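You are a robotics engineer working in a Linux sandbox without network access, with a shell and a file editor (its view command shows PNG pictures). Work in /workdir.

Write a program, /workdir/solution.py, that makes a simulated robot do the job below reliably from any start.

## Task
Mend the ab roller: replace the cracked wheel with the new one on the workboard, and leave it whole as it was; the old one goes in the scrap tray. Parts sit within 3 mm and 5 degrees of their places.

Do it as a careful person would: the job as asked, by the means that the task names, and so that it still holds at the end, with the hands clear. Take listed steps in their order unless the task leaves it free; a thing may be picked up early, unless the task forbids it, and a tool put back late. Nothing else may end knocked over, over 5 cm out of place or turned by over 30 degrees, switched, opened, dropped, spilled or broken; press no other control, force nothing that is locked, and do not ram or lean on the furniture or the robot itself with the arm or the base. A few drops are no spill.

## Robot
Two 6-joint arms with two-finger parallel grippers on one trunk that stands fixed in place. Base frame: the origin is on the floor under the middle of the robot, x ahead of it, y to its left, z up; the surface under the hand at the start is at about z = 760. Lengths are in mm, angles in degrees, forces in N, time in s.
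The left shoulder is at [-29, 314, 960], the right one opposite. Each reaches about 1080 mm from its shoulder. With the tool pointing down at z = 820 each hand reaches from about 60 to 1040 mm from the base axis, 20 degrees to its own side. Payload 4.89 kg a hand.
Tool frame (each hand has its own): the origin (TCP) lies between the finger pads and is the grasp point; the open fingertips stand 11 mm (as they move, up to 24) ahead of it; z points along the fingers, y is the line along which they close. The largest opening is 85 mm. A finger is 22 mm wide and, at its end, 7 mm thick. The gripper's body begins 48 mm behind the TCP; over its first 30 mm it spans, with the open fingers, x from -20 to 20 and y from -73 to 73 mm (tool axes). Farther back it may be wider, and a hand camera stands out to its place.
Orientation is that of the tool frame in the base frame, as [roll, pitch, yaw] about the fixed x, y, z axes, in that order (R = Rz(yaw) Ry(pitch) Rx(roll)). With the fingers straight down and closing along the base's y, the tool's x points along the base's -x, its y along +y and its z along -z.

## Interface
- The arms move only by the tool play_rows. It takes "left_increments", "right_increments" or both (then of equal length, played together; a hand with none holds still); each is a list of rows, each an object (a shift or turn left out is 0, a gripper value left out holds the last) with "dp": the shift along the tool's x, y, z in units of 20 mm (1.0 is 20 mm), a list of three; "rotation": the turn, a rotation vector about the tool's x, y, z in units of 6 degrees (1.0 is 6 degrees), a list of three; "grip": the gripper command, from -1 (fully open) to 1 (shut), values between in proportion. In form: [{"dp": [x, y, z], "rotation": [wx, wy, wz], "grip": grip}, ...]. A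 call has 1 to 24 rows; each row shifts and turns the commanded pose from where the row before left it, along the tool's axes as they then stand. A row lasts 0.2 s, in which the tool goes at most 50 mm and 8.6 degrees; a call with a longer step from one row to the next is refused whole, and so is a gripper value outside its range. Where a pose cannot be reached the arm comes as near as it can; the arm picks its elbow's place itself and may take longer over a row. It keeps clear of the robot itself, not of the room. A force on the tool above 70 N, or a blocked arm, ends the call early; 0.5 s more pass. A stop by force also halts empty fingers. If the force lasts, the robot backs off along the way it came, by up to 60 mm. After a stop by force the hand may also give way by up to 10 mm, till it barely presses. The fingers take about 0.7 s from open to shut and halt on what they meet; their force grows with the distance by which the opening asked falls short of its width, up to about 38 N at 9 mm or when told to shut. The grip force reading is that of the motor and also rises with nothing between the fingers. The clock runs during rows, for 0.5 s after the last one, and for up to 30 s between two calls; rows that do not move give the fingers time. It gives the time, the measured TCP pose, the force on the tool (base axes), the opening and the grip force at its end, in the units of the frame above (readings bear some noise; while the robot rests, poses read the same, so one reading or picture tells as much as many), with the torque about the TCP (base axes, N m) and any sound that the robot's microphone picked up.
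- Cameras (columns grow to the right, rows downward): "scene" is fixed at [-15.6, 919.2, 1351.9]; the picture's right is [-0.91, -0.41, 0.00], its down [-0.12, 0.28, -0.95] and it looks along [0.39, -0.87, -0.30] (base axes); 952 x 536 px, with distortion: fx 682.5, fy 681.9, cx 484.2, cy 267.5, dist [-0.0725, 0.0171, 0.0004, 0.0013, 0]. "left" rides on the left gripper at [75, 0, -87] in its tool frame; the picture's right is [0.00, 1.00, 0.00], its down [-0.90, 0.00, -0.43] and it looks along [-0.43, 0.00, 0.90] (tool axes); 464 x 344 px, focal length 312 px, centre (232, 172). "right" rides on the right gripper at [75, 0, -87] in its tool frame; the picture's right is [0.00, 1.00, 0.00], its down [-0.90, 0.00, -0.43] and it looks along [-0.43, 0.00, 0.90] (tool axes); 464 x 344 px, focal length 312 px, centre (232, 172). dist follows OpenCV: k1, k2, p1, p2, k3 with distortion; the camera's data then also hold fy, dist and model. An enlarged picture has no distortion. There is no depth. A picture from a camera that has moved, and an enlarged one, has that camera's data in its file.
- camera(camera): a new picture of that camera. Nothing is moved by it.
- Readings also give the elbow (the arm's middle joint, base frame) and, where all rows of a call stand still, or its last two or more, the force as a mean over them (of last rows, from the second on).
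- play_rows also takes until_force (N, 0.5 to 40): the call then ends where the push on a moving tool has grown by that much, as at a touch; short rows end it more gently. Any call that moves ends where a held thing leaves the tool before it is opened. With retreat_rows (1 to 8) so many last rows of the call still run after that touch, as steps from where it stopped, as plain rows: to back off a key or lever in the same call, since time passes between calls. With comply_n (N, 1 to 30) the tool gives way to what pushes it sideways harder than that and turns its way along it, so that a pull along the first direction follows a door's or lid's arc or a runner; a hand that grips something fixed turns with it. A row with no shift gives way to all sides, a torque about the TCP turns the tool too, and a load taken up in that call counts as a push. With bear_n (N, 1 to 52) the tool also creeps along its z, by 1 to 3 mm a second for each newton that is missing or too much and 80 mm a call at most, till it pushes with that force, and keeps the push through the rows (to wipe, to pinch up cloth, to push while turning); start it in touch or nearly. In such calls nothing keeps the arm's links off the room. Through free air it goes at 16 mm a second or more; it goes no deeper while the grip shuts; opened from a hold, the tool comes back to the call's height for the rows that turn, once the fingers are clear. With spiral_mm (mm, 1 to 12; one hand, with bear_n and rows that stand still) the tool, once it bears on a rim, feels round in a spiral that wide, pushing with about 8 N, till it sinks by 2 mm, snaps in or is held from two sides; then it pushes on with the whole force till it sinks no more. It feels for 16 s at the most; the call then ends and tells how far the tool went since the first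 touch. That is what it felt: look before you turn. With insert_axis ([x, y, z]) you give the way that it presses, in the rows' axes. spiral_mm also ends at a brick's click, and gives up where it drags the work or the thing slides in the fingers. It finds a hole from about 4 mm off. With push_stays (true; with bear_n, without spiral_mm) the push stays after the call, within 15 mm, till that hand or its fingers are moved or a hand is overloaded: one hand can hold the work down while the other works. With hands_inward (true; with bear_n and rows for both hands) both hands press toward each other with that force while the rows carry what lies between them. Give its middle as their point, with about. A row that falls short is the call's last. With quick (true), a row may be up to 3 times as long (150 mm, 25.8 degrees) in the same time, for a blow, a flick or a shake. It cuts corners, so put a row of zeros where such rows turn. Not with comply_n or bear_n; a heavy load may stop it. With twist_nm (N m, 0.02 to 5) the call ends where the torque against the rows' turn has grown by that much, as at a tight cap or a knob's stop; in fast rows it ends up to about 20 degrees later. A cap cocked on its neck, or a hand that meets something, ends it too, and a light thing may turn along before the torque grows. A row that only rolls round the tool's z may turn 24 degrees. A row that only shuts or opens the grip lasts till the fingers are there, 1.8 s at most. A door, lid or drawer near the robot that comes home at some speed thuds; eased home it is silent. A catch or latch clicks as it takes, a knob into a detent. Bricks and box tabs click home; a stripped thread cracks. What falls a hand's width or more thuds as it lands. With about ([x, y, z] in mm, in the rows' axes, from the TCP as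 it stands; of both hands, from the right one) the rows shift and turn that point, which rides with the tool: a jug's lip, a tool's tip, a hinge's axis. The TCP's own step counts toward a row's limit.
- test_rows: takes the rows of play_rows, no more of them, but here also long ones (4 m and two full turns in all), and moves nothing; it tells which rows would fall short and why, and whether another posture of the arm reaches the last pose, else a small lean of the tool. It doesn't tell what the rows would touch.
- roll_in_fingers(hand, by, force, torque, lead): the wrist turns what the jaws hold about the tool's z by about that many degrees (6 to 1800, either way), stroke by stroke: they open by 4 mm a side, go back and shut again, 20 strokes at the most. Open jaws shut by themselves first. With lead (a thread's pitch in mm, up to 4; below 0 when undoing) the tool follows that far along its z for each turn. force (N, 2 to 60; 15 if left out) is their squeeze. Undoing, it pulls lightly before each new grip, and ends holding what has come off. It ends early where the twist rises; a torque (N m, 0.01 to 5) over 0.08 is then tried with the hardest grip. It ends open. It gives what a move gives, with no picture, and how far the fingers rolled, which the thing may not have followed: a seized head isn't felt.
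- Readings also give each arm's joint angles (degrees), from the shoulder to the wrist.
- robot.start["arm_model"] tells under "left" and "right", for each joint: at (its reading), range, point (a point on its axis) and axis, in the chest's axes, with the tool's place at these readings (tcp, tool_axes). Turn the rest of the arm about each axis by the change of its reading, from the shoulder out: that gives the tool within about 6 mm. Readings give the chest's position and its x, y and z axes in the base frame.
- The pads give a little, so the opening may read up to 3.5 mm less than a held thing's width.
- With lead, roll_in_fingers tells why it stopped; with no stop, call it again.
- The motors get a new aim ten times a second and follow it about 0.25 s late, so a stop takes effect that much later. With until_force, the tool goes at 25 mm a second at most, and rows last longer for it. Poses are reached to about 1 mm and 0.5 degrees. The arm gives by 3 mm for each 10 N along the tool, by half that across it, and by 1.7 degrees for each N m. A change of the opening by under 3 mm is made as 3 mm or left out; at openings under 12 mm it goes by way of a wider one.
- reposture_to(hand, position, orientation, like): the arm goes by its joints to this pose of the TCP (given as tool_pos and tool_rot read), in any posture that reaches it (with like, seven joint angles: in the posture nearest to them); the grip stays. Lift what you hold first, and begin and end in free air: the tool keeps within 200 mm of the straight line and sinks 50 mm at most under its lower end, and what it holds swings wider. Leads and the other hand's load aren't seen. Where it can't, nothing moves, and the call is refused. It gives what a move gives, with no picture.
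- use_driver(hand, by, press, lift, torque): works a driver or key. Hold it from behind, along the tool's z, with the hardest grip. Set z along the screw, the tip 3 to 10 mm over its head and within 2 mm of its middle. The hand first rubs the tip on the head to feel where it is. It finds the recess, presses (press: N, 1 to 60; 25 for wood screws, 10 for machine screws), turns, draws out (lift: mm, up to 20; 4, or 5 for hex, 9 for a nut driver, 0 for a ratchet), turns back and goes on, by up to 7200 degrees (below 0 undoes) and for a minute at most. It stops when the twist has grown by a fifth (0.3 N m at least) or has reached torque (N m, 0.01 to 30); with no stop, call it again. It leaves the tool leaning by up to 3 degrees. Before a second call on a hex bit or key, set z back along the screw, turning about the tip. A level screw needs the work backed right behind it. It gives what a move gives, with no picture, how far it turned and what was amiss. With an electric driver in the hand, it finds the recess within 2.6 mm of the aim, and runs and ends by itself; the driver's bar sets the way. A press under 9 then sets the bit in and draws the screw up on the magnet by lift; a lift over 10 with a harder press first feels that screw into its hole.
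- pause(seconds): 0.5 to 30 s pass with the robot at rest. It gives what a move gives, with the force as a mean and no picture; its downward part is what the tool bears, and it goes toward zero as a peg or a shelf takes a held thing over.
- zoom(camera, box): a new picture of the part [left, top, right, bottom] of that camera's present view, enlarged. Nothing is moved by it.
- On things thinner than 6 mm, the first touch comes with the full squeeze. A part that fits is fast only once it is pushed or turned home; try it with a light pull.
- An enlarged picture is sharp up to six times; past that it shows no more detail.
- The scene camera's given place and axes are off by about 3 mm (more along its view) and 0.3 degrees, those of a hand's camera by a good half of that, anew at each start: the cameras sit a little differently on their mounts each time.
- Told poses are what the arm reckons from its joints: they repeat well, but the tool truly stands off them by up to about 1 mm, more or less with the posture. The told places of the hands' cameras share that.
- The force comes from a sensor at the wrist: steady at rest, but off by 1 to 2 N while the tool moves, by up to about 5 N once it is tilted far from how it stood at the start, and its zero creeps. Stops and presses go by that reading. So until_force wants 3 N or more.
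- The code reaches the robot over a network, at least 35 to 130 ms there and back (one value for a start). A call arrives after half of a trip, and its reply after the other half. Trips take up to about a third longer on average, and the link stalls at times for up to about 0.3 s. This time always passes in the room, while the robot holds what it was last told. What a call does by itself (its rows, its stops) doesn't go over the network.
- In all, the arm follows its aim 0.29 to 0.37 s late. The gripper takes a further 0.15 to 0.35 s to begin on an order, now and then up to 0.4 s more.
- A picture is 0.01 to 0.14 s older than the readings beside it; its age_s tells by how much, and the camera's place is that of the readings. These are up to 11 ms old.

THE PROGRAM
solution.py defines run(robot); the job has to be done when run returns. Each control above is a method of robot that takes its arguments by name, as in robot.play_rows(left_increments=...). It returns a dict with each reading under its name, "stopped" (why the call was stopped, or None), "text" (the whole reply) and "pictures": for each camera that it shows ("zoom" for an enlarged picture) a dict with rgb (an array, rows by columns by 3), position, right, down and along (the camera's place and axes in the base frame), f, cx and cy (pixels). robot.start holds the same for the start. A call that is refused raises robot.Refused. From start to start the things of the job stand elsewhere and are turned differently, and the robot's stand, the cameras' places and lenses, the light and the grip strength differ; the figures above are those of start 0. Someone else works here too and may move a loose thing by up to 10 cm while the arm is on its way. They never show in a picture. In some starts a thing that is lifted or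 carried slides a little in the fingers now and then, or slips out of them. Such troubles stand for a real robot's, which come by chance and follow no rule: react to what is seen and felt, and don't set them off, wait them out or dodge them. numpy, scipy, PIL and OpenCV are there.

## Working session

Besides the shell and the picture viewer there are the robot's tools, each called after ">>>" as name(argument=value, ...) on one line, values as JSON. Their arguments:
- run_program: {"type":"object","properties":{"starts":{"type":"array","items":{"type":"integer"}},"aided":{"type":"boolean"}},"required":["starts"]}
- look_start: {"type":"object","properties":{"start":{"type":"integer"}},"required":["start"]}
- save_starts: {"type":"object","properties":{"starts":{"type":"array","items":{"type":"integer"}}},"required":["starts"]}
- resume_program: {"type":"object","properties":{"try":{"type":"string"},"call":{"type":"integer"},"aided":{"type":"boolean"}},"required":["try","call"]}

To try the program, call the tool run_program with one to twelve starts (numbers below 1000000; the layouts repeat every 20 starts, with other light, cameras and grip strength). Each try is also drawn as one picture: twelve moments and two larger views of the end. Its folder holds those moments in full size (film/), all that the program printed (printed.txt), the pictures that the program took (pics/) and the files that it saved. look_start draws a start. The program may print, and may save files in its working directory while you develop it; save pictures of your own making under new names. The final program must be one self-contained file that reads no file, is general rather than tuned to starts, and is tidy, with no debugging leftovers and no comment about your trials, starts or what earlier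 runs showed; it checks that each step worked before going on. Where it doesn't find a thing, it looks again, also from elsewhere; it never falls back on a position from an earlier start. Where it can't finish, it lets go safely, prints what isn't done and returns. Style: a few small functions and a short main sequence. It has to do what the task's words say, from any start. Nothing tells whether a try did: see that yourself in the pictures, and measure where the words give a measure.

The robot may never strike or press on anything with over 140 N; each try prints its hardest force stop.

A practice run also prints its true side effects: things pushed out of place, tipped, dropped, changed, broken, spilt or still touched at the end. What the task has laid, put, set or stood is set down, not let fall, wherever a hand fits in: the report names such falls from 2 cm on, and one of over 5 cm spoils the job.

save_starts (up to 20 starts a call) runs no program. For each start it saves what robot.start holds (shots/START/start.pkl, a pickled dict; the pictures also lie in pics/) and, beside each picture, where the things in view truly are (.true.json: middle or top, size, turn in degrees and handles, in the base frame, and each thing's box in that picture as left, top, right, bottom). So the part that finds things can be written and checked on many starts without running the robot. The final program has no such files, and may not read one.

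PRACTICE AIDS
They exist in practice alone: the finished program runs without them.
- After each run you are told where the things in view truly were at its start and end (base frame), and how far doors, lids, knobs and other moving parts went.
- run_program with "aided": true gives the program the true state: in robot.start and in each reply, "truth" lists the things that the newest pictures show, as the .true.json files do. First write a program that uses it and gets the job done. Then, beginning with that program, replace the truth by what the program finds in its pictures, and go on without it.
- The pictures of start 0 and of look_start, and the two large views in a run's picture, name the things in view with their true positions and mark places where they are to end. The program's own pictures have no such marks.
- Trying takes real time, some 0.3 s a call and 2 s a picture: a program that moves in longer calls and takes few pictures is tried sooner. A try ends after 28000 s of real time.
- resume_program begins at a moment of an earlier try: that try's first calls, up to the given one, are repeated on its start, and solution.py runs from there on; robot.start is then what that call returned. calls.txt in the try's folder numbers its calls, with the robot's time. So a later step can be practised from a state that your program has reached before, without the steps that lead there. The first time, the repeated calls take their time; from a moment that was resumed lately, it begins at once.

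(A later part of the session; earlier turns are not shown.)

>>> run_program(starts=[20,21,22,23,24,25,26,27,28,29,30,31], aided=true)

```text
start 20: the program ran to its end; ended at 326 s after 190 calls; force stops 0; side effects: none; picture: runs/012_start20/film.png
truly, at the start (base frame, mm): wheel middle [475.0, -170.0, 814.0], turned -76.0 degrees; wheel middle [465.0, -355.0, 929.0], turned -90.0 degrees; roller grip middle [465.0, -355.0, 998.0], turned -90.0 degrees; cracked wheel middle [465.0, -355.0, 899.0], turned -90.0 degrees; scrap top [483.0, 22.0, 778.0], turned -90.0 degrees; roller axle middle [465.0, -355.0, 883.0], turned -90.0 degrees; scrap tray middle [483.0, 22.0, 791.0], turned -90.0 degrees; grey latch tongue middle [623.0, -374.0, 904.0], turned to 0.0 degrees (shut 0.0, open 20.0); A-marked box front latch middle [633.0, -374.0, 911.0], turned to 165.0 degrees (shut 0.0, open 165.0)
truly, at the end (base frame, mm): wheel middle [465.0, -356.0, 899.0], turned -90.0 degrees; wheel middle [465.0, -356.0, 929.0], turned -90.0 degrees; roller grip middle [465.0, -356.0, 998.0], turned -90.0 degrees; cracked wheel middle [483.0, 21.0, 793.0], turned -90.0 degrees; scrap top [483.0, 22.0, 778.0], turned -90.0 degrees; A-marked box front latch middle [633.0, -374.0, 911.0], turned to 165.0 degrees (shut 0.0, open 165.0); grey latch tongue middle [623.0, -374.0, 904.0], turned to 0.0 degrees (shut 0.0, open 20.0); roller axle middle [465.0, -356.0, 883.0], turned -91.0 degrees
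truly, parts that move: grey latch tongue turns from 0 (shut) to 20 (open) degrees: 0 at the start, 0 to 0 on the way, 0 at the end; A-marked box front latch turns from 0 (shut) to 165 (open) degrees: 165 at the start, 165 to 165 on the way, 165 at the end; grey latch tongue turns from 0 (shut) to 20 (open) degrees: 0 at the start, 0 to 0 on the way, 0 at the end; grey latch tongue turns from 0 (shut) to 20 (open) degrees: 0 at the start, 0 to 0 on the way, 0 at the end; kitchen scale tare button slides from 0 (shut) to 2 (open) mm: -0 at the start, -0 to -0 on the way, -0 at the end
The ab roller is mended. #190

start 21: the program ran to its end; ended at 249 s after 134 calls; force stops 0; side effects: ab axle tipped; ab axle on the floor; ab wheel old on the floor; ab axle was pushed out of place; picture: runs/012_start21/film.png
truly, at the start (base frame, mm): wheel middle [625.0, -120.0, 814.0], turned -76.0 degrees; wheel middle [615.0, -305.0, 929.0], turned -90.0 degrees; roller grip middle [615.0, -305.0, 998.0], turned -90.0 degrees; cracked wheel middle [615.0, -305.0, 899.0], turned -90.0 degrees; scrap top [633.0, 72.0, 778.0], turned -90.0 degrees; roller axle middle [615.0, -305.0, 883.0], turned -90.0 degrees; scrap tray middle [633.0, 72.0, 791.0], turned -90.0 degrees; grey latch tongue middle [773.0, -323.0, 904.0], turned to 0.0 degrees (shut 0.0, open 20.0); A-marked box front latch middle [783.0, -323.0, 911.0], turned to 165.0 degrees (shut 0.0, open 165.0); workboard middle [645.0, -165.0, 798.0], turned -90.0 degrees
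truly, at the end (base frame, mm): wheel middle [625.0, -120.0, 814.0], turned -76.0 degrees; wheel middle [642.0, -594.0, 775.0], turned -90.0 degrees; roller grip middle [676.0, -456.0, 827.0], turned -90.0 degrees; cracked wheel middle [113.0, -404.0, 54.0], turned -168.0 degrees; scrap top [633.0, 72.0, 778.0], turned -90.0 degrees; A-marked box front latch middle [783.0, -323.0, 911.0], turned to 165.0 degrees (shut 0.0, open 165.0); grey latch tongue middle [773.0, -323.0, 904.0], turned to 0.0 degrees (shut 0.0, open 20.0); A-marked box middle [924.0, -323.0, 848.0], turned 0.0 degrees; workboard middle [645.0, -165.0, 798.0], turned -90.0 degrees
truly, parts that move: grey latch tongue turns from 0 (shut) to 20 (open) degrees: 0 at the start, 0 to 0 on the way, 0 at the end; A-marked box front latch turns from 0 (shut) to 165 (open) degrees: 165 at the start, 165 to 165 on the way, 165 at the end
Setback with the cracked wheel: the cracked wheel is not to be seen #76
Setback with the cracked wheel: the cracked wheel is not to be seen #91
Setback with the cracked wheel: the cracked wheel is not to be seen #105
Setback with the cracked wheel: the cracked wheel is not to be seen #119
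Setback with the cracked wheel: the cracked wheel is not to be seen #133
Stopped: gave up on the cracked wheel. Not done: scrap the cracked wheel, fit the new wheel, refit the good wheel, refit the grip. #134

start 22: the program ran to its end; ended at 326 s after 209 calls; force stops 0; side effects: none; picture: runs/012_start22/film.png
truly, at the start (base frame, mm): wheel middle [575.0, -20.0, 814.0], turned -76.0 degrees; wheel middle [565.0, -205.0, 929.0], turned -90.0 degrees; roller grip middle [565.0, -205.0, 998.0], turned -90.0 degrees; cracked wheel middle [565.0, -205.0, 899.0], turned -90.0 degrees; scrap top [583.0, 172.0, 778.0], turned -90.0 degrees; scrap tray middle [583.0, 172.0, 791.0], turned -90.0 degrees; roller axle middle [565.0, -205.0, 883.0], turned -90.0 degrees; workboard middle [595.0, -65.0, 798.0], turned -90.0 degrees
truly, at the end (base frame, mm): wheel middle [565.0, -206.0, 899.0], turned -89.0 degrees; wheel middle [565.0, -206.0, 929.0], turned -90.0 degrees; roller grip middle [564.0, -206.0, 998.0], turned -90.0 degrees; cracked wheel middle [584.0, 171.0, 793.0], turned -90.0 degrees; scrap top [583.0, 172.0, 778.0], turned -90.0 degrees; A-marked box front latch middle [733.0, -223.0, 911.0], turned to 165.0 degrees (shut 0.0, open 165.0); grey latch tongue middle [723.0, -223.0, 904.0], turned to 0.0 degrees (shut 0.0, open 20.0); roller axle middle [564.0, -206.0, 883.0], turned -90.0 degrees
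truly, parts that move: A-marked box front latch turns from 0 (shut) to 165 (open) degrees: 165 at the start, 165 to 165 on the way, 165 at the end; grey latch tongue turns from 0 (shut) to 20 (open) degrees: 0 at the start, 0 to 0 on the way, 0 at the end; grey latch tongue turns from 0 (shut) to 20 (open) degrees: 0 at the start, 0 to 0 on the way, 0 at the end; grey latch tongue turns from 0 (shut) to 20 (open) degrees: 0 at the start, 0 to 0 on the way, 0 at the end; kitchen scale tare button slides from 0 (shut) to 2 (open) mm: -0 at the start, -0 to -0 on the way, -0 at the end
Setback with the cracked wheel: the scrap tray is not to be seen #75
Setback with the cracked wheel: the scrap tray is not to be seen #85
The ab roller is mended. #209

start 23: the program ran to its end; ended at 291 s after 181 calls; force stops 0; side effects: none; picture: runs/012_start23/film.png
truly, at the start (base frame, mm): wheel middle [475.0, -20.0, 814.0], turned -76.0 degrees; wheel middle [465.0, -205.0, 929.0], turned -90.0 degrees; roller grip middle [465.0, -205.0, 998.0], turned -90.0 degrees; cracked wheel middle [465.0, -205.0, 899.0], turned -90.0 degrees; scrap top [483.0, 172.0, 778.0], turned -90.0 degrees; A-marked box front latch middle [633.0, -223.0, 911.0], turned to 165.0 degrees (shut 0.0, open 165.0); grey latch tongue middle [623.0, -223.0, 904.0], turned to 0.0 degrees (shut 0.0, open 20.0); roller axle middle [465.0, -205.0, 883.0], turned -90.0 degrees; A-marked box middle [774.0, -223.0, 848.0], turned 0.0 degrees; scrap tray middle [483.0, 172.0, 791.0], turned -90.0 degrees
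truly, at the end (base frame, mm): wheel middle [465.0, -205.0, 899.0], turned -90.0 degrees; wheel middle [465.0, -205.0, 929.0], turned -90.0 degrees; roller grip middle [466.0, -205.0, 998.0], turned -90.0 degrees; cracked wheel middle [480.0, 175.0, 793.0], turned -90.0 degrees; scrap top [483.0, 172.0, 778.0], turned -90.0 degrees; A-marked box front latch middle [633.0, -223.0, 911.0], turned to 165.0 degrees (shut 0.0, open 165.0); grey latch tongue middle [623.0, -223.0, 904.0], turned to 0.0 degrees (shut 0.0, open 20.0); roller axle middle [466.0, -205.0, 883.0], turned -91.0 degrees; red gym shorts middle [502.0, 416.0, 790.0], its own corners (two of the hem, then the upper outer ends) [[458.0, 304.0, 785.0], [431.0, 418.0, 761.0], [578.0, 452.0, 762.0], [478.0, 282.0, 767.0]], the middle of its top edge [625.0, 382.0, 776.0], 19% lying open
truly, parts that move: A-marked box front latch turns from 0 (shut) to 165 (open) degrees: 165 at the start, 165 to 165 on the way, 165 at the end; grey latch tongue turns from 0 (shut) to 20 (open) degrees: 0 at the start, 0 to 0 on the way, 0 at the end; kitchen scale tare button slides from 0 (shut) to 2 (open) mm: -0 at the start, -0 to -0 on the way, -0 at the end
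   spiral 1015.7 stopped in row 2 (right hand): it sank and bears again, or is held from two sides; the commanded pos
The ab roller is mended. #181

start 24: the program ran to its end; ended at 326 s after 200 calls; force stops 0; side effects: none; picture: runs/012_start24/film.png
truly, at the start (base frame, mm): wheel middle [575.0, -120.0, 814.0], turned -76.0 degrees; wheel middle [565.0, -305.0, 929.0], turned -90.0 degrees; roller grip middle [565.0, -305.0, 998.0], turned -90.0 degrees; cracked wheel middle [565.0, -305.0, 899.0], turned -90.0 degrees; scrap top [583.0, 72.0, 778.0], turned -90.0 degrees; roller axle middle [565.0, -305.0, 883.0], turned -90.0 degrees; grey latch tongue middle [723.0, -324.0, 904.0], turned to 0.0 degrees (shut 0.0, open 20.0); A-marked box front latch middle [733.0, -324.0, 911.0], turned to 165.0 degrees (shut 0.0, open 165.0)
truly, at the end (base frame, mm): wheel middle [565.0, -305.0, 899.0], turned -89.0 degrees; wheel middle [564.0, -306.0, 929.0], turned -90.0 degrees; roller grip middle [564.0, -306.0, 998.0], turned -90.0 degrees; cracked wheel middle [582.0, 73.0, 793.0], turned -89.0 degrees; scrap top [583.0, 72.0, 778.0], turned -90.0 degrees; A-marked box front latch middle [733.0, -324.0, 911.0], turned to 165.0 degrees (shut 0.0, open 165.0); grey latch tongue middle [723.0, -324.0, 904.0], turned to 0.0 degrees (shut 0.0, open 20.0); roller axle middle [564.0, -306.0, 883.0], turned -90.0 degrees
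truly, parts that move: grey latch tongue turns from 0 (shut) to 20 (open) degrees: 0 at the start, 0 to 0 on the way, 0 at the end; A-marked box front latch turns from 0 (shut) to 165 (open) degrees: 165 at the start, 165 to 165 on the way, 165 at the end; kitchen scale tare button slides from 0 (shut) to 2 (open) mm: -0 at the start, -0 to -0 on the way, -0 at the end
Setback with the good wheel: stopped in row 4 (right hand): the held thing left the tool; the commanded pose is now the measured one #134
The ab roller is mended. #200

start 25: the program ran to its end; ended at 316 s after 194 calls; force stops 0; side effects: none; picture: runs/012_start25/film.png
truly, at the start (base frame, mm): wheel middle [575.0, -120.0, 814.0], turned -76.0 degrees; wheel middle [565.0, -305.0, 929.0], turned -90.0 degrees; roller grip middle [565.0, -305.0, 998.0], turned -90.0 degrees; cracked wheel middle [565.0, -305.0, 899.0], turned -90.0 degrees; scrap top [583.0, 72.0, 778.0], turned -90.0 degrees; roller axle middle [565.0, -305.0, 883.0], turned -90.0 degrees; grey latch tongue middle [723.0, -324.0, 904.0], turned to 0.0 degrees (shut 0.0, open 20.0); A-marked box front latch middle [733.0, -324.0, 911.0], turned to 165.0 degrees (shut 0.0, open 165.0)
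truly, at the end (base frame, mm): wheel middle [564.0, -306.0, 899.0], turned -90.0 degrees; wheel middle [565.0, -306.0, 929.0], turned -90.0 degrees; roller grip middle [565.0, -306.0, 998.0], turned -90.0 degrees; cracked wheel middle [581.0, 72.0, 793.0], turned -90.0 degrees; scrap top [583.0, 72.0, 778.0], turned -90.0 degrees; A-marked box front latch middle [733.0, -324.0, 911.0], turned to 165.0 degrees (shut 0.0, open 165.0); grey latch tongue middle [723.0, -324.0, 904.0], turned to 0.0 degrees (shut 0.0, open 20.0); roller axle middle [565.0, -306.0, 883.0], turned -87.0 degrees
truly, parts that move: grey latch tongue turns from 0 (shut) to 20 (open) degrees: 0 at the start, 0 to 0 on the way, 0 at the end; A-marked box front latch turns from 0 (shut) to 165 (open) degrees: 165 at the start, 165 to 165 on the way, 165 at the end; kitchen scale tare button slides from 0 (shut) to 2 (open) mm: -0 at the start, -0 to -0 on the way, -0 at the end
Setback with the cracked wheel: stopped in row 8 (right hand): the held thing left the tool; the commanded pose is now the measured one #75
The ab roller is mended. #194

start 26: the program ran to its end; ended at 308 s after 179 calls; force stops 0; side effects: none; picture: runs/012_start26/film.png
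truly, at the start (base frame, mm): wheel middle [475.0, -70.0, 814.0], turned -76.0 degrees; wheel middle [465.0, -255.0, 929.0], turned -90.0 degrees; roller grip middle [465.0, -255.0, 998.0], turned -90.0 degrees; cracked wheel middle [465.0, -255.0, 899.0], turned -90.0 degrees; scrap top [483.0, 122.0, 778.0], turned -90.0 degrees; A-marked box front latch middle [633.0, -273.0, 911.0], turned to 165.0 degrees (shut 0.0, open 165.0); grey latch tongue middle [623.0, -273.0, 904.0], turned to 0.0 degrees (shut 0.0, open 20.0); roller axle middle [465.0, -255.0, 883.0], turned -90.0 degrees; scrap tray middle [483.0, 122.0, 791.0], turned -90.0 degrees; workboard middle [495.0, -115.0, 798.0], turned -90.0 degrees
truly, at the end (base frame, mm): wheel middle [465.0, -255.0, 899.0], turned -90.0 degrees; wheel middle [464.0, -256.0, 929.0], turned -90.0 degrees; roller grip middle [464.0, -256.0, 998.0], turned -90.0 degrees; cracked wheel middle [483.0, 122.0, 793.0], turned -90.0 degrees; scrap top [483.0, 122.0, 778.0], turned -90.0 degrees; A-marked box front latch middle [633.0, -273.0, 911.0], turned to 165.0 degrees (shut 0.0, open 165.0); grey latch tongue middle [623.0, -273.0, 904.0], turned to 0.0 degrees (shut 0.0, open 20.0); roller axle middle [464.0, -256.0, 883.0], turned -90.0 degrees; red gym shorts middle [502.0, 366.0, 790.0], its own corners (two of the hem, then the upper outer ends) [[458.0, 254.0, 785.0], [431.0, 368.0, 761.0], [578.0, 402.0, 762.0], [478.0, 232.0, 767.0]], the middle of its top edge [625.0, 332.0, 776.0], 19% lying open
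truly, parts that move: A-marked box front latch turns from 0 (shut) to 165 (open) degrees: 165 at the start, 165 to 165 on the way, 165 at the end; grey latch tongue turns from 0 (shut) to 20 (open) degrees: 0 at the start, 0 to 0 on the way, 0 at the end; kitchen scale tare button slides from 0 (shut) to 2 (open) mm: -0 at the start, -0 to -0 on the way, -0 at the end
The ab roller is mended. #179

start 27: the program ran to its end; ended at 292 s after 175 calls; force stops 0; side effects: none; picture: runs/012_start27/film.png
truly, at the start (base frame, mm): wheel middle [475.0, -120.0, 814.0], turned -76.0 degrees; wheel middle [465.0, -305.0, 929.0], turned -90.0 degrees; roller grip middle [465.0, -305.0, 998.0], turned -90.0 degrees; cracked wheel middle [465.0, -305.0, 899.0], turned -90.0 degrees; scrap top [483.0, 72.0, 778.0], turned -90.0 degrees; roller axle middle [465.0, -305.0, 883.0], turned -90.0 degrees; grey latch tongue middle [623.0, -324.0, 904.0], turned to 0.0 degrees (shut 0.0, open 20.0); A-marked box front latch middle [633.0, -324.0, 911.0], turned to 165.0 degrees (shut 0.0, open 165.0)
truly, at the end (base frame, mm): wheel middle [466.0, -305.0, 899.0], turned -89.0 degrees; wheel middle [466.0, -306.0, 929.0], turned -90.0 degrees; roller grip middle [466.0, -306.0, 998.0], turned -90.0 degrees; cracked wheel middle [482.0, 70.0, 793.0], turned -90.0 degrees; scrap top [483.0, 72.0, 778.0], turned -90.0 degrees; A-marked box front latch middle [633.0, -324.0, 911.0], turned to 165.0 degrees (shut 0.0, open 165.0); grey latch tongue middle [623.0, -324.0, 904.0], turned to 0.0 degrees (shut 0.0, open 20.0); roller axle middle [466.0, -306.0, 883.0], turned -91.0 degrees
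truly, parts that move: grey latch tongue turns from 0 (shut) to 20 (open) degrees: 0 at the start, 0 to 0 on the way, 0 at the end; A-marked box front latch turns from 0 (shut) to 165 (open) degrees: 165 at the start, 165 to 165 on the way, 165 at the end; kitchen scale tare button slides from 0 (shut) to 2 (open) mm: -0 at the start, -0 to -0 on the way, -0 at the end
The ab roller is mended. #175

start 28: the program ran to its end; ended at 305 s after 178 calls; force stops 0; side effects: none; picture: runs/012_start28/film.png
truly, at the start (base frame, mm): wheel middle [525.0, -170.0, 814.0], turned -76.0 degrees; wheel middle [515.0, -355.0, 929.0], turned -90.0 degrees; roller grip middle [515.0, -355.0, 998.0], turned -90.0 degrees; cracked wheel middle [515.0, -355.0, 899.0], turned -90.0 degrees; scrap top [533.0, 22.0, 778.0], turned -90.0 degrees; roller axle middle [515.0, -355.0, 883.0], turned -90.0 degrees; grey latch tongue middle [673.0, -374.0, 904.0], turned to 0.0 degrees (shut 0.0, open 20.0); A-marked box front latch middle [683.0, -374.0, 911.0], turned to 165.0 degrees (shut 0.0, open 165.0); scrap tray middle [533.0, 22.0, 791.0], turned -90.0 degrees
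truly, at the end (base frame, mm): wheel middle [514.0, -355.0, 899.0], turned -90.0 degrees; wheel middle [515.0, -356.0, 929.0], turned -90.0 degrees; roller grip middle [515.0, -356.0, 998.0], turned -90.0 degrees; cracked wheel middle [532.0, 22.0, 793.0], turned -90.0 degrees; scrap top [533.0, 22.0, 778.0], turned -90.0 degrees; A-marked box front latch middle [683.0, -374.0, 911.0], turned to 165.0 degrees (shut 0.0, open 165.0); grey latch tongue middle [673.0, -374.0, 904.0], turned to 0.0 degrees (shut 0.0, open 20.0); roller axle middle [515.0, -356.0, 883.0], turned -90.0 degrees
truly, parts that move: grey latch tongue turns from 0 (shut) to 20 (open) degrees: 0 at the start, 0 to 0 on the way, 0 at the end; A-marked box front latch turns from 0 (shut) to 165 (open) degrees: 165 at the start, 165 to 165 on the way, 165 at the end; kitchen scale tare button slides from 0 (shut) to 2 (open) mm: -0 at the start, -0 to -0 on the way, -0 at the end
The ab roller is mended. #178

start 29: the program ran to its end; ended at 328 s after 207 calls; force stops 0; side effects: none; picture: runs/012_start29/film.png
truly, at the start (base frame, mm): wheel middle [575.0, 30.0, 814.0], turned -76.0 degrees; wheel middle [565.0, -155.0, 929.0], turned -90.0 degrees; roller grip middle [565.0, -155.0, 998.0], turned -90.0 degrees; cracked wheel middle [565.0, -155.0, 899.0], turned -90.0 degrees; scrap top [583.0, 222.0, 778.0], turned -90.0 degrees; roller axle middle [565.0, -155.0, 883.0], turned -90.0 degrees; grey latch tongue middle [723.0, -174.0, 904.0], turned to 0.0 degrees (shut 0.0, open 20.0); A-marked box front latch middle [733.0, -174.0, 911.0], turned to 165.0 degrees (shut 0.0, open 165.0)
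truly, at the end (base frame, mm): wheel middle [565.0, -154.0, 899.0], turned -88.0 degrees; wheel middle [564.0, -155.0, 929.0], turned -90.0 degrees; roller grip middle [565.0, -154.0, 998.0], turned -90.0 degrees; cracked wheel middle [581.0, 223.0, 793.0], turned -90.0 degrees; scrap top [583.0, 222.0, 778.0], turned -90.0 degrees; A-marked box front latch middle [733.0, -174.0, 911.0], turned to 165.0 degrees (shut 0.0, open 165.0); grey latch tongue middle [723.0, -174.0, 904.0], turned to 0.0 degrees (shut 0.0, open 20.0); roller axle middle [565.0, -154.0, 883.0], turned -88.0 degrees
truly, parts that move: grey latch tongue turns from 0 (shut) to 20 (open) degrees: 0 at the start, 0 to 0 on the way, 0 at the end; A-marked box front latch turns from 0 (shut) to 165 (open) degrees: 165 at the start, 165 to 165 on the way, 165 at the end; grey latch tongue turns from 0 (shut) to 20 (open) degrees: 0 at the start, 0 to 0 on the way, 0 at the end; grey latch tongue turns from 0 (shut) to 20 (open) degrees: 0 at the start, 0 to 0 on the way, 0 at the end; kitchen scale tare button slides from 0 (shut) to 2 (open) mm: -0 at the start, -0 to -0 on the way, -0 at the end
Setback with the good wheel: stopped in row 5 (right hand): the held thing left the tool; the commanded pose is now the measured one #141
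The ab roller is mended. #207

start 30: the program ran to its end; ended at 310 s after 190 calls; force stops 0; side effects: none; picture: runs/012_start30/film.png
truly, at the start (base frame, mm): wheel middle [675.0, -70.0, 814.0], turned -76.0 degrees; wheel middle [665.0, -255.0, 929.0], turned -90.0 degrees; roller grip middle [665.0, -255.0, 998.0], turned -90.0 degrees; cracked wheel middle [665.0, -255.0, 899.0], turned -90.0 degrees; scrap top [683.0, 122.0, 778.0], turned -90.0 degrees; roller axle middle [665.0, -255.0, 883.0], turned -90.0 degrees; grey latch tongue middle [823.0, -273.0, 904.0], turned to 0.0 degrees (shut 0.0, open 20.0); A-marked box front latch middle [833.0, -273.0, 911.0], turned to 165.0 degrees (shut 0.0, open 165.0)
truly, at the end (base frame, mm): wheel middle [665.0, -255.0, 899.0], turned -90.0 degrees; wheel middle [665.0, -256.0, 929.0], turned -90.0 degrees; roller grip middle [665.0, -256.0, 998.0], turned -90.0 degrees; cracked wheel middle [682.0, 122.0, 793.0], turned -90.0 degrees; scrap top [683.0, 122.0, 778.0], turned -90.0 degrees; A-marked box front latch middle [833.0, -273.0, 911.0], turned to 165.0 degrees (shut 0.0, open 165.0); grey latch tongue middle [823.0, -273.0, 904.0], turned to 0.0 degrees (shut 0.0, open 20.0); roller axle middle [665.0, -256.0, 883.0], turned -91.0 degrees
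truly, parts that move: grey latch tongue turns from 0 (shut) to 20 (open) degrees: 0 at the start, 0 to 0 on the way, 0 at the end; A-marked box front latch turns from 0 (shut) to 165 (open) degrees: 165 at the start, 165 to 165 on the way, 165 at the end; kitchen scale tare button slides from 0 (shut) to 2 (open) mm: -0 at the start, -0 to -0 on the way, -0 at the end
Setback with the good wheel: stopped in row 5 (right hand): the held thing left the tool; the commanded pose is now the measured one #49
The ab roller is mended. #190

start 31: the program ran to its end; ended at 308 s after 192 calls; force stops 0; side effects: none; picture: runs/012_start31/film.png
truly, at the start (base frame, mm): wheel middle [575.0, -70.0, 814.0], turned -76.0 degrees; wheel middle [565.0, -255.0, 929.0], turned -90.0 degrees; roller grip middle [565.0, -255.0, 998.0], turned -90.0 degrees; cracked wheel middle [565.0, -255.0, 899.0], turned -90.0 degrees; scrap top [583.0, 122.0, 778.0], turned -90.0 degrees; roller axle middle [565.0, -255.0, 883.0], turned -90.0 degrees; grey latch tongue middle [723.0, -273.0, 904.0], turned to 0.0 degrees (shut 0.0, open 20.0); A-marked box front latch middle [733.0, -273.0, 911.0], turned to 165.0 degrees (shut 0.0, open 165.0)
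truly, at the end (base frame, mm): wheel middle [566.0, -255.0, 899.0], turned -90.0 degrees; wheel middle [566.0, -255.0, 929.0], turned -90.0 degrees; roller grip middle [566.0, -256.0, 998.0], turned -85.0 degrees; cracked wheel middle [582.0, 123.0, 793.0], turned -90.0 degrees; scrap top [583.0, 122.0, 778.0], turned -90.0 degrees; A-marked box front latch middle [733.0, -273.0, 911.0], turned to 165.0 degrees (shut 0.0, open 165.0); grey latch tongue middle [723.0, -273.0, 904.0], turned to 0.0 degrees (shut 0.0, open 20.0); roller axle middle [566.0, -256.0, 883.0], turned -91.0 degrees
truly, parts that move: grey latch tongue turns from 0 (shut) to 20 (open) degrees: 0 at the start, 0 to 0 on the way, 0 at the end; A-marked box front latch turns from 0 (shut) to 165 (open) degrees: 165 at the start, 165 to 165 on the way, 165 at the end; kitchen scale tare button slides from 0 (shut) to 2 (open) mm: -0 at the start, -0 to -0 on the way, -0 at the end
Setback with the good wheel: stopped in row 7 (right hand): the held thing left the tool; the commanded pose is now the measured one #47
   spiral 940.2 
The ab roller is mended. #192
```

```bash
cd /workdir && sed -n '/^take good/,/^take cracked/p' runs/012_start21/log.txt | head -32 | cut -c1-150; grep -A8 -m1 pull_off runs/012_start21/log.txt | cut -c1-150; ls runs/012_start21/pics | grep png | head -20 | tr '\n' ' '
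```

```text
take good wheel
  #39 r n1 0.48235294117647054  -> t70 [675.2, -456.5, 933.2] [179.8, 0.1, -89.9] F[-0.2, 1.0, -0.5] w22.0 
  #40 r n5   -> t72 [675.2, -457.2, 1103.7] [179.9, 0.1, -89.9] F[0.2, 0.3, -0.2] w22.0 
  #41 r n23   -> t77 [615.1, -280.4, 1104.1] [179.8, 0.0, 89.8] F[-0.2, -0.2, 0.5] w22.0 
  #42 picture
    search good wheel [ 616.  -305.7  928.2] y-89.8 t0.4 s1.24 err [ 0.   0.3 -0.8] truth y-90.0 t0 2.2s
  #43 r n2   -> t80 [616.7, -346.9, 1103.5] [-179.8, -0.4, 90.4] F[-0.3, 0.4, 0.3] w22.0 
  #44 r n2   -> t81 [616.4, -348.6, 1042.7] [-180.0, 0.4, 90.4] F[-0.7, -0.1, 0.0] w22.0 
  #45 r n11  {'until_force': 8} -> t84 [616.4, -347.8, 991.7] [179.8, -0.1, 90.4] F[-0.4, -0.2, 0.1] w22.0 
  #46 picture
    refine [ 615.7 -306.3  928.3] y-89.7 t0.3 s1.09 err [-0.3 -0.3 -0.7] truth y-90.0 t0
  #47 r n10  {'until_force': 8} -> t87 [615.1, -348.4, 943.4] [-179.8, -0.2, 90.1] F[-0.9, -0.6, 0.3] w22.0 
  #48 r n1 1.0  -> t88 [615.1, -348.5, 943.4] [-179.9, -0.2, 90.0] F[-0.5, -0.6, -0.1] w5.9 
  #49 picture
    refine [ 614.8 -306.2  928.5] y-90.0 t0.3 s0.89 err [-0.2 -0.2 -0.5] truth y-90.0 t0
put good wheel
  #50 r n7   -> t91 [615.3, -348.3, 1043.9] [-179.9, -0.1, 90.0] F[-0.2, 0.5, -1.6] w5.9 
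  #51 r n8   -> t93 [642.3, -637.3, 1042.0] [-179.8, -0.1, 90.1] F[0.1, -0.2, -1.8] w5.9 
      ['heard: thud, thud']
  #52 picture
    refine [ 642.2 -594.9 1025.5] y-89.8 t2.5 s1.04 err [ 0.2 -0.9 -0.5] truth y-90.0 t2
  #53 r n4   -> t96 [642.8, -636.9, 898.3] [179.9, -2.9, 90.0] F[-0.1, -0.2, -1.2] w5.9 
  #54 r n11  {'until_force': 8} -> t98 [642.2, -637.7, 848.9] [179.9, -2.9, 90.0] F[-0.4, -0.1, -1.2] w5.9 
  #55 picture
    refine [ 641.8 -594.2  834.5] y-89.8 t0.4 s1.13 err [-0.2 -0.2 -0.5] truth y-90.0 t1
  #56 r n1  {'until_force': 8} -> t100 [642.2, -637.6, 848.3] [-179.9, -2.4, 89.5] F[-0.1, 0.5, -1.1] w5.9 
lower good wheel
  #57 r n14  {'until_force': 5} -> t103 [642.4, -637.8, 789.5] [-179.9, -2.4, 89.5] F[0.0, -0.1, -1.6] w5.9 stopped in row 14 (right hand): the force 
  #58 picture
    refine [ 642.3 -594.5  775. ] y-90.2 t0.2 s1.09 err [ 0.3 -0.5 -0. ] truth y-90.0 t0
  #59 r n1 0.48235294117647054  -> t106 [642.4, -637.9, 789.3] [-179.9, -2.4, 89.5] F[-0.3, -0.1, 0.1] w22.0 
  #60 r n3   -> t107 [641.9, -637.6, 839.0] [-179.9, -2.4, 89.5] F[0.0, -0.2, -0.3] w22.0 
pull_off
  #19 l n1 1.0  -> t34 [379.5, 419.4, 1209.8] [-179.9, 0.0, -179.9] F[0.1, -0.9, -0.3] w0.0 
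  #20 l n18   -> t39 [512.7, -247.1, 1044.5] [179.6, 39.8, 149.7] F[-0.9, 1.0, -0.5] w0.0 
  #21 l n5   -> t40 [568.4, -277.1, 981.3] [-179.9, 40.2, 150.1] F[-1.3, 0.5, -0.5] w0.0 
  #22 l n6  {'until_force': 8} -> t43 [567.2, -277.8, 962.8] [-179.6, 40.3, 150.3] F[-0.7, 0.0, 0.2] w0.0 stopped in row 6 (left hand): the force on t
  #23 r n13   -> t46 [615.0, -303.4, 1044.9] [179.9, 0.1, -89.9] F[-0.5, -0.8, -1.0] w36.1 
      ['heard: pop']
  #24 l n3   -> t47 [516.3, -247.6, 1045.8] [179.7, 39.6, 149.9] F[-0.8, 0.4, -0.9] w0.0 
  #25 l n18   -> t52 [376.8, 418.1, 1208.2] [-179.5, 0.3, -179.7] F[-0.3, -0.9, 0.0] w0.0 
000_left.png 000_right.png 000_scene.png 006_right.png 007_right.png 009_right.png 012_right.png 015_right.png 019_right.png 023_right.png 036_right.png 040_right.png 043_right.png 048_right.png 054_right.png 059_right.png 062_right.png 066_right.png 070_right.png 073_right.png 
```

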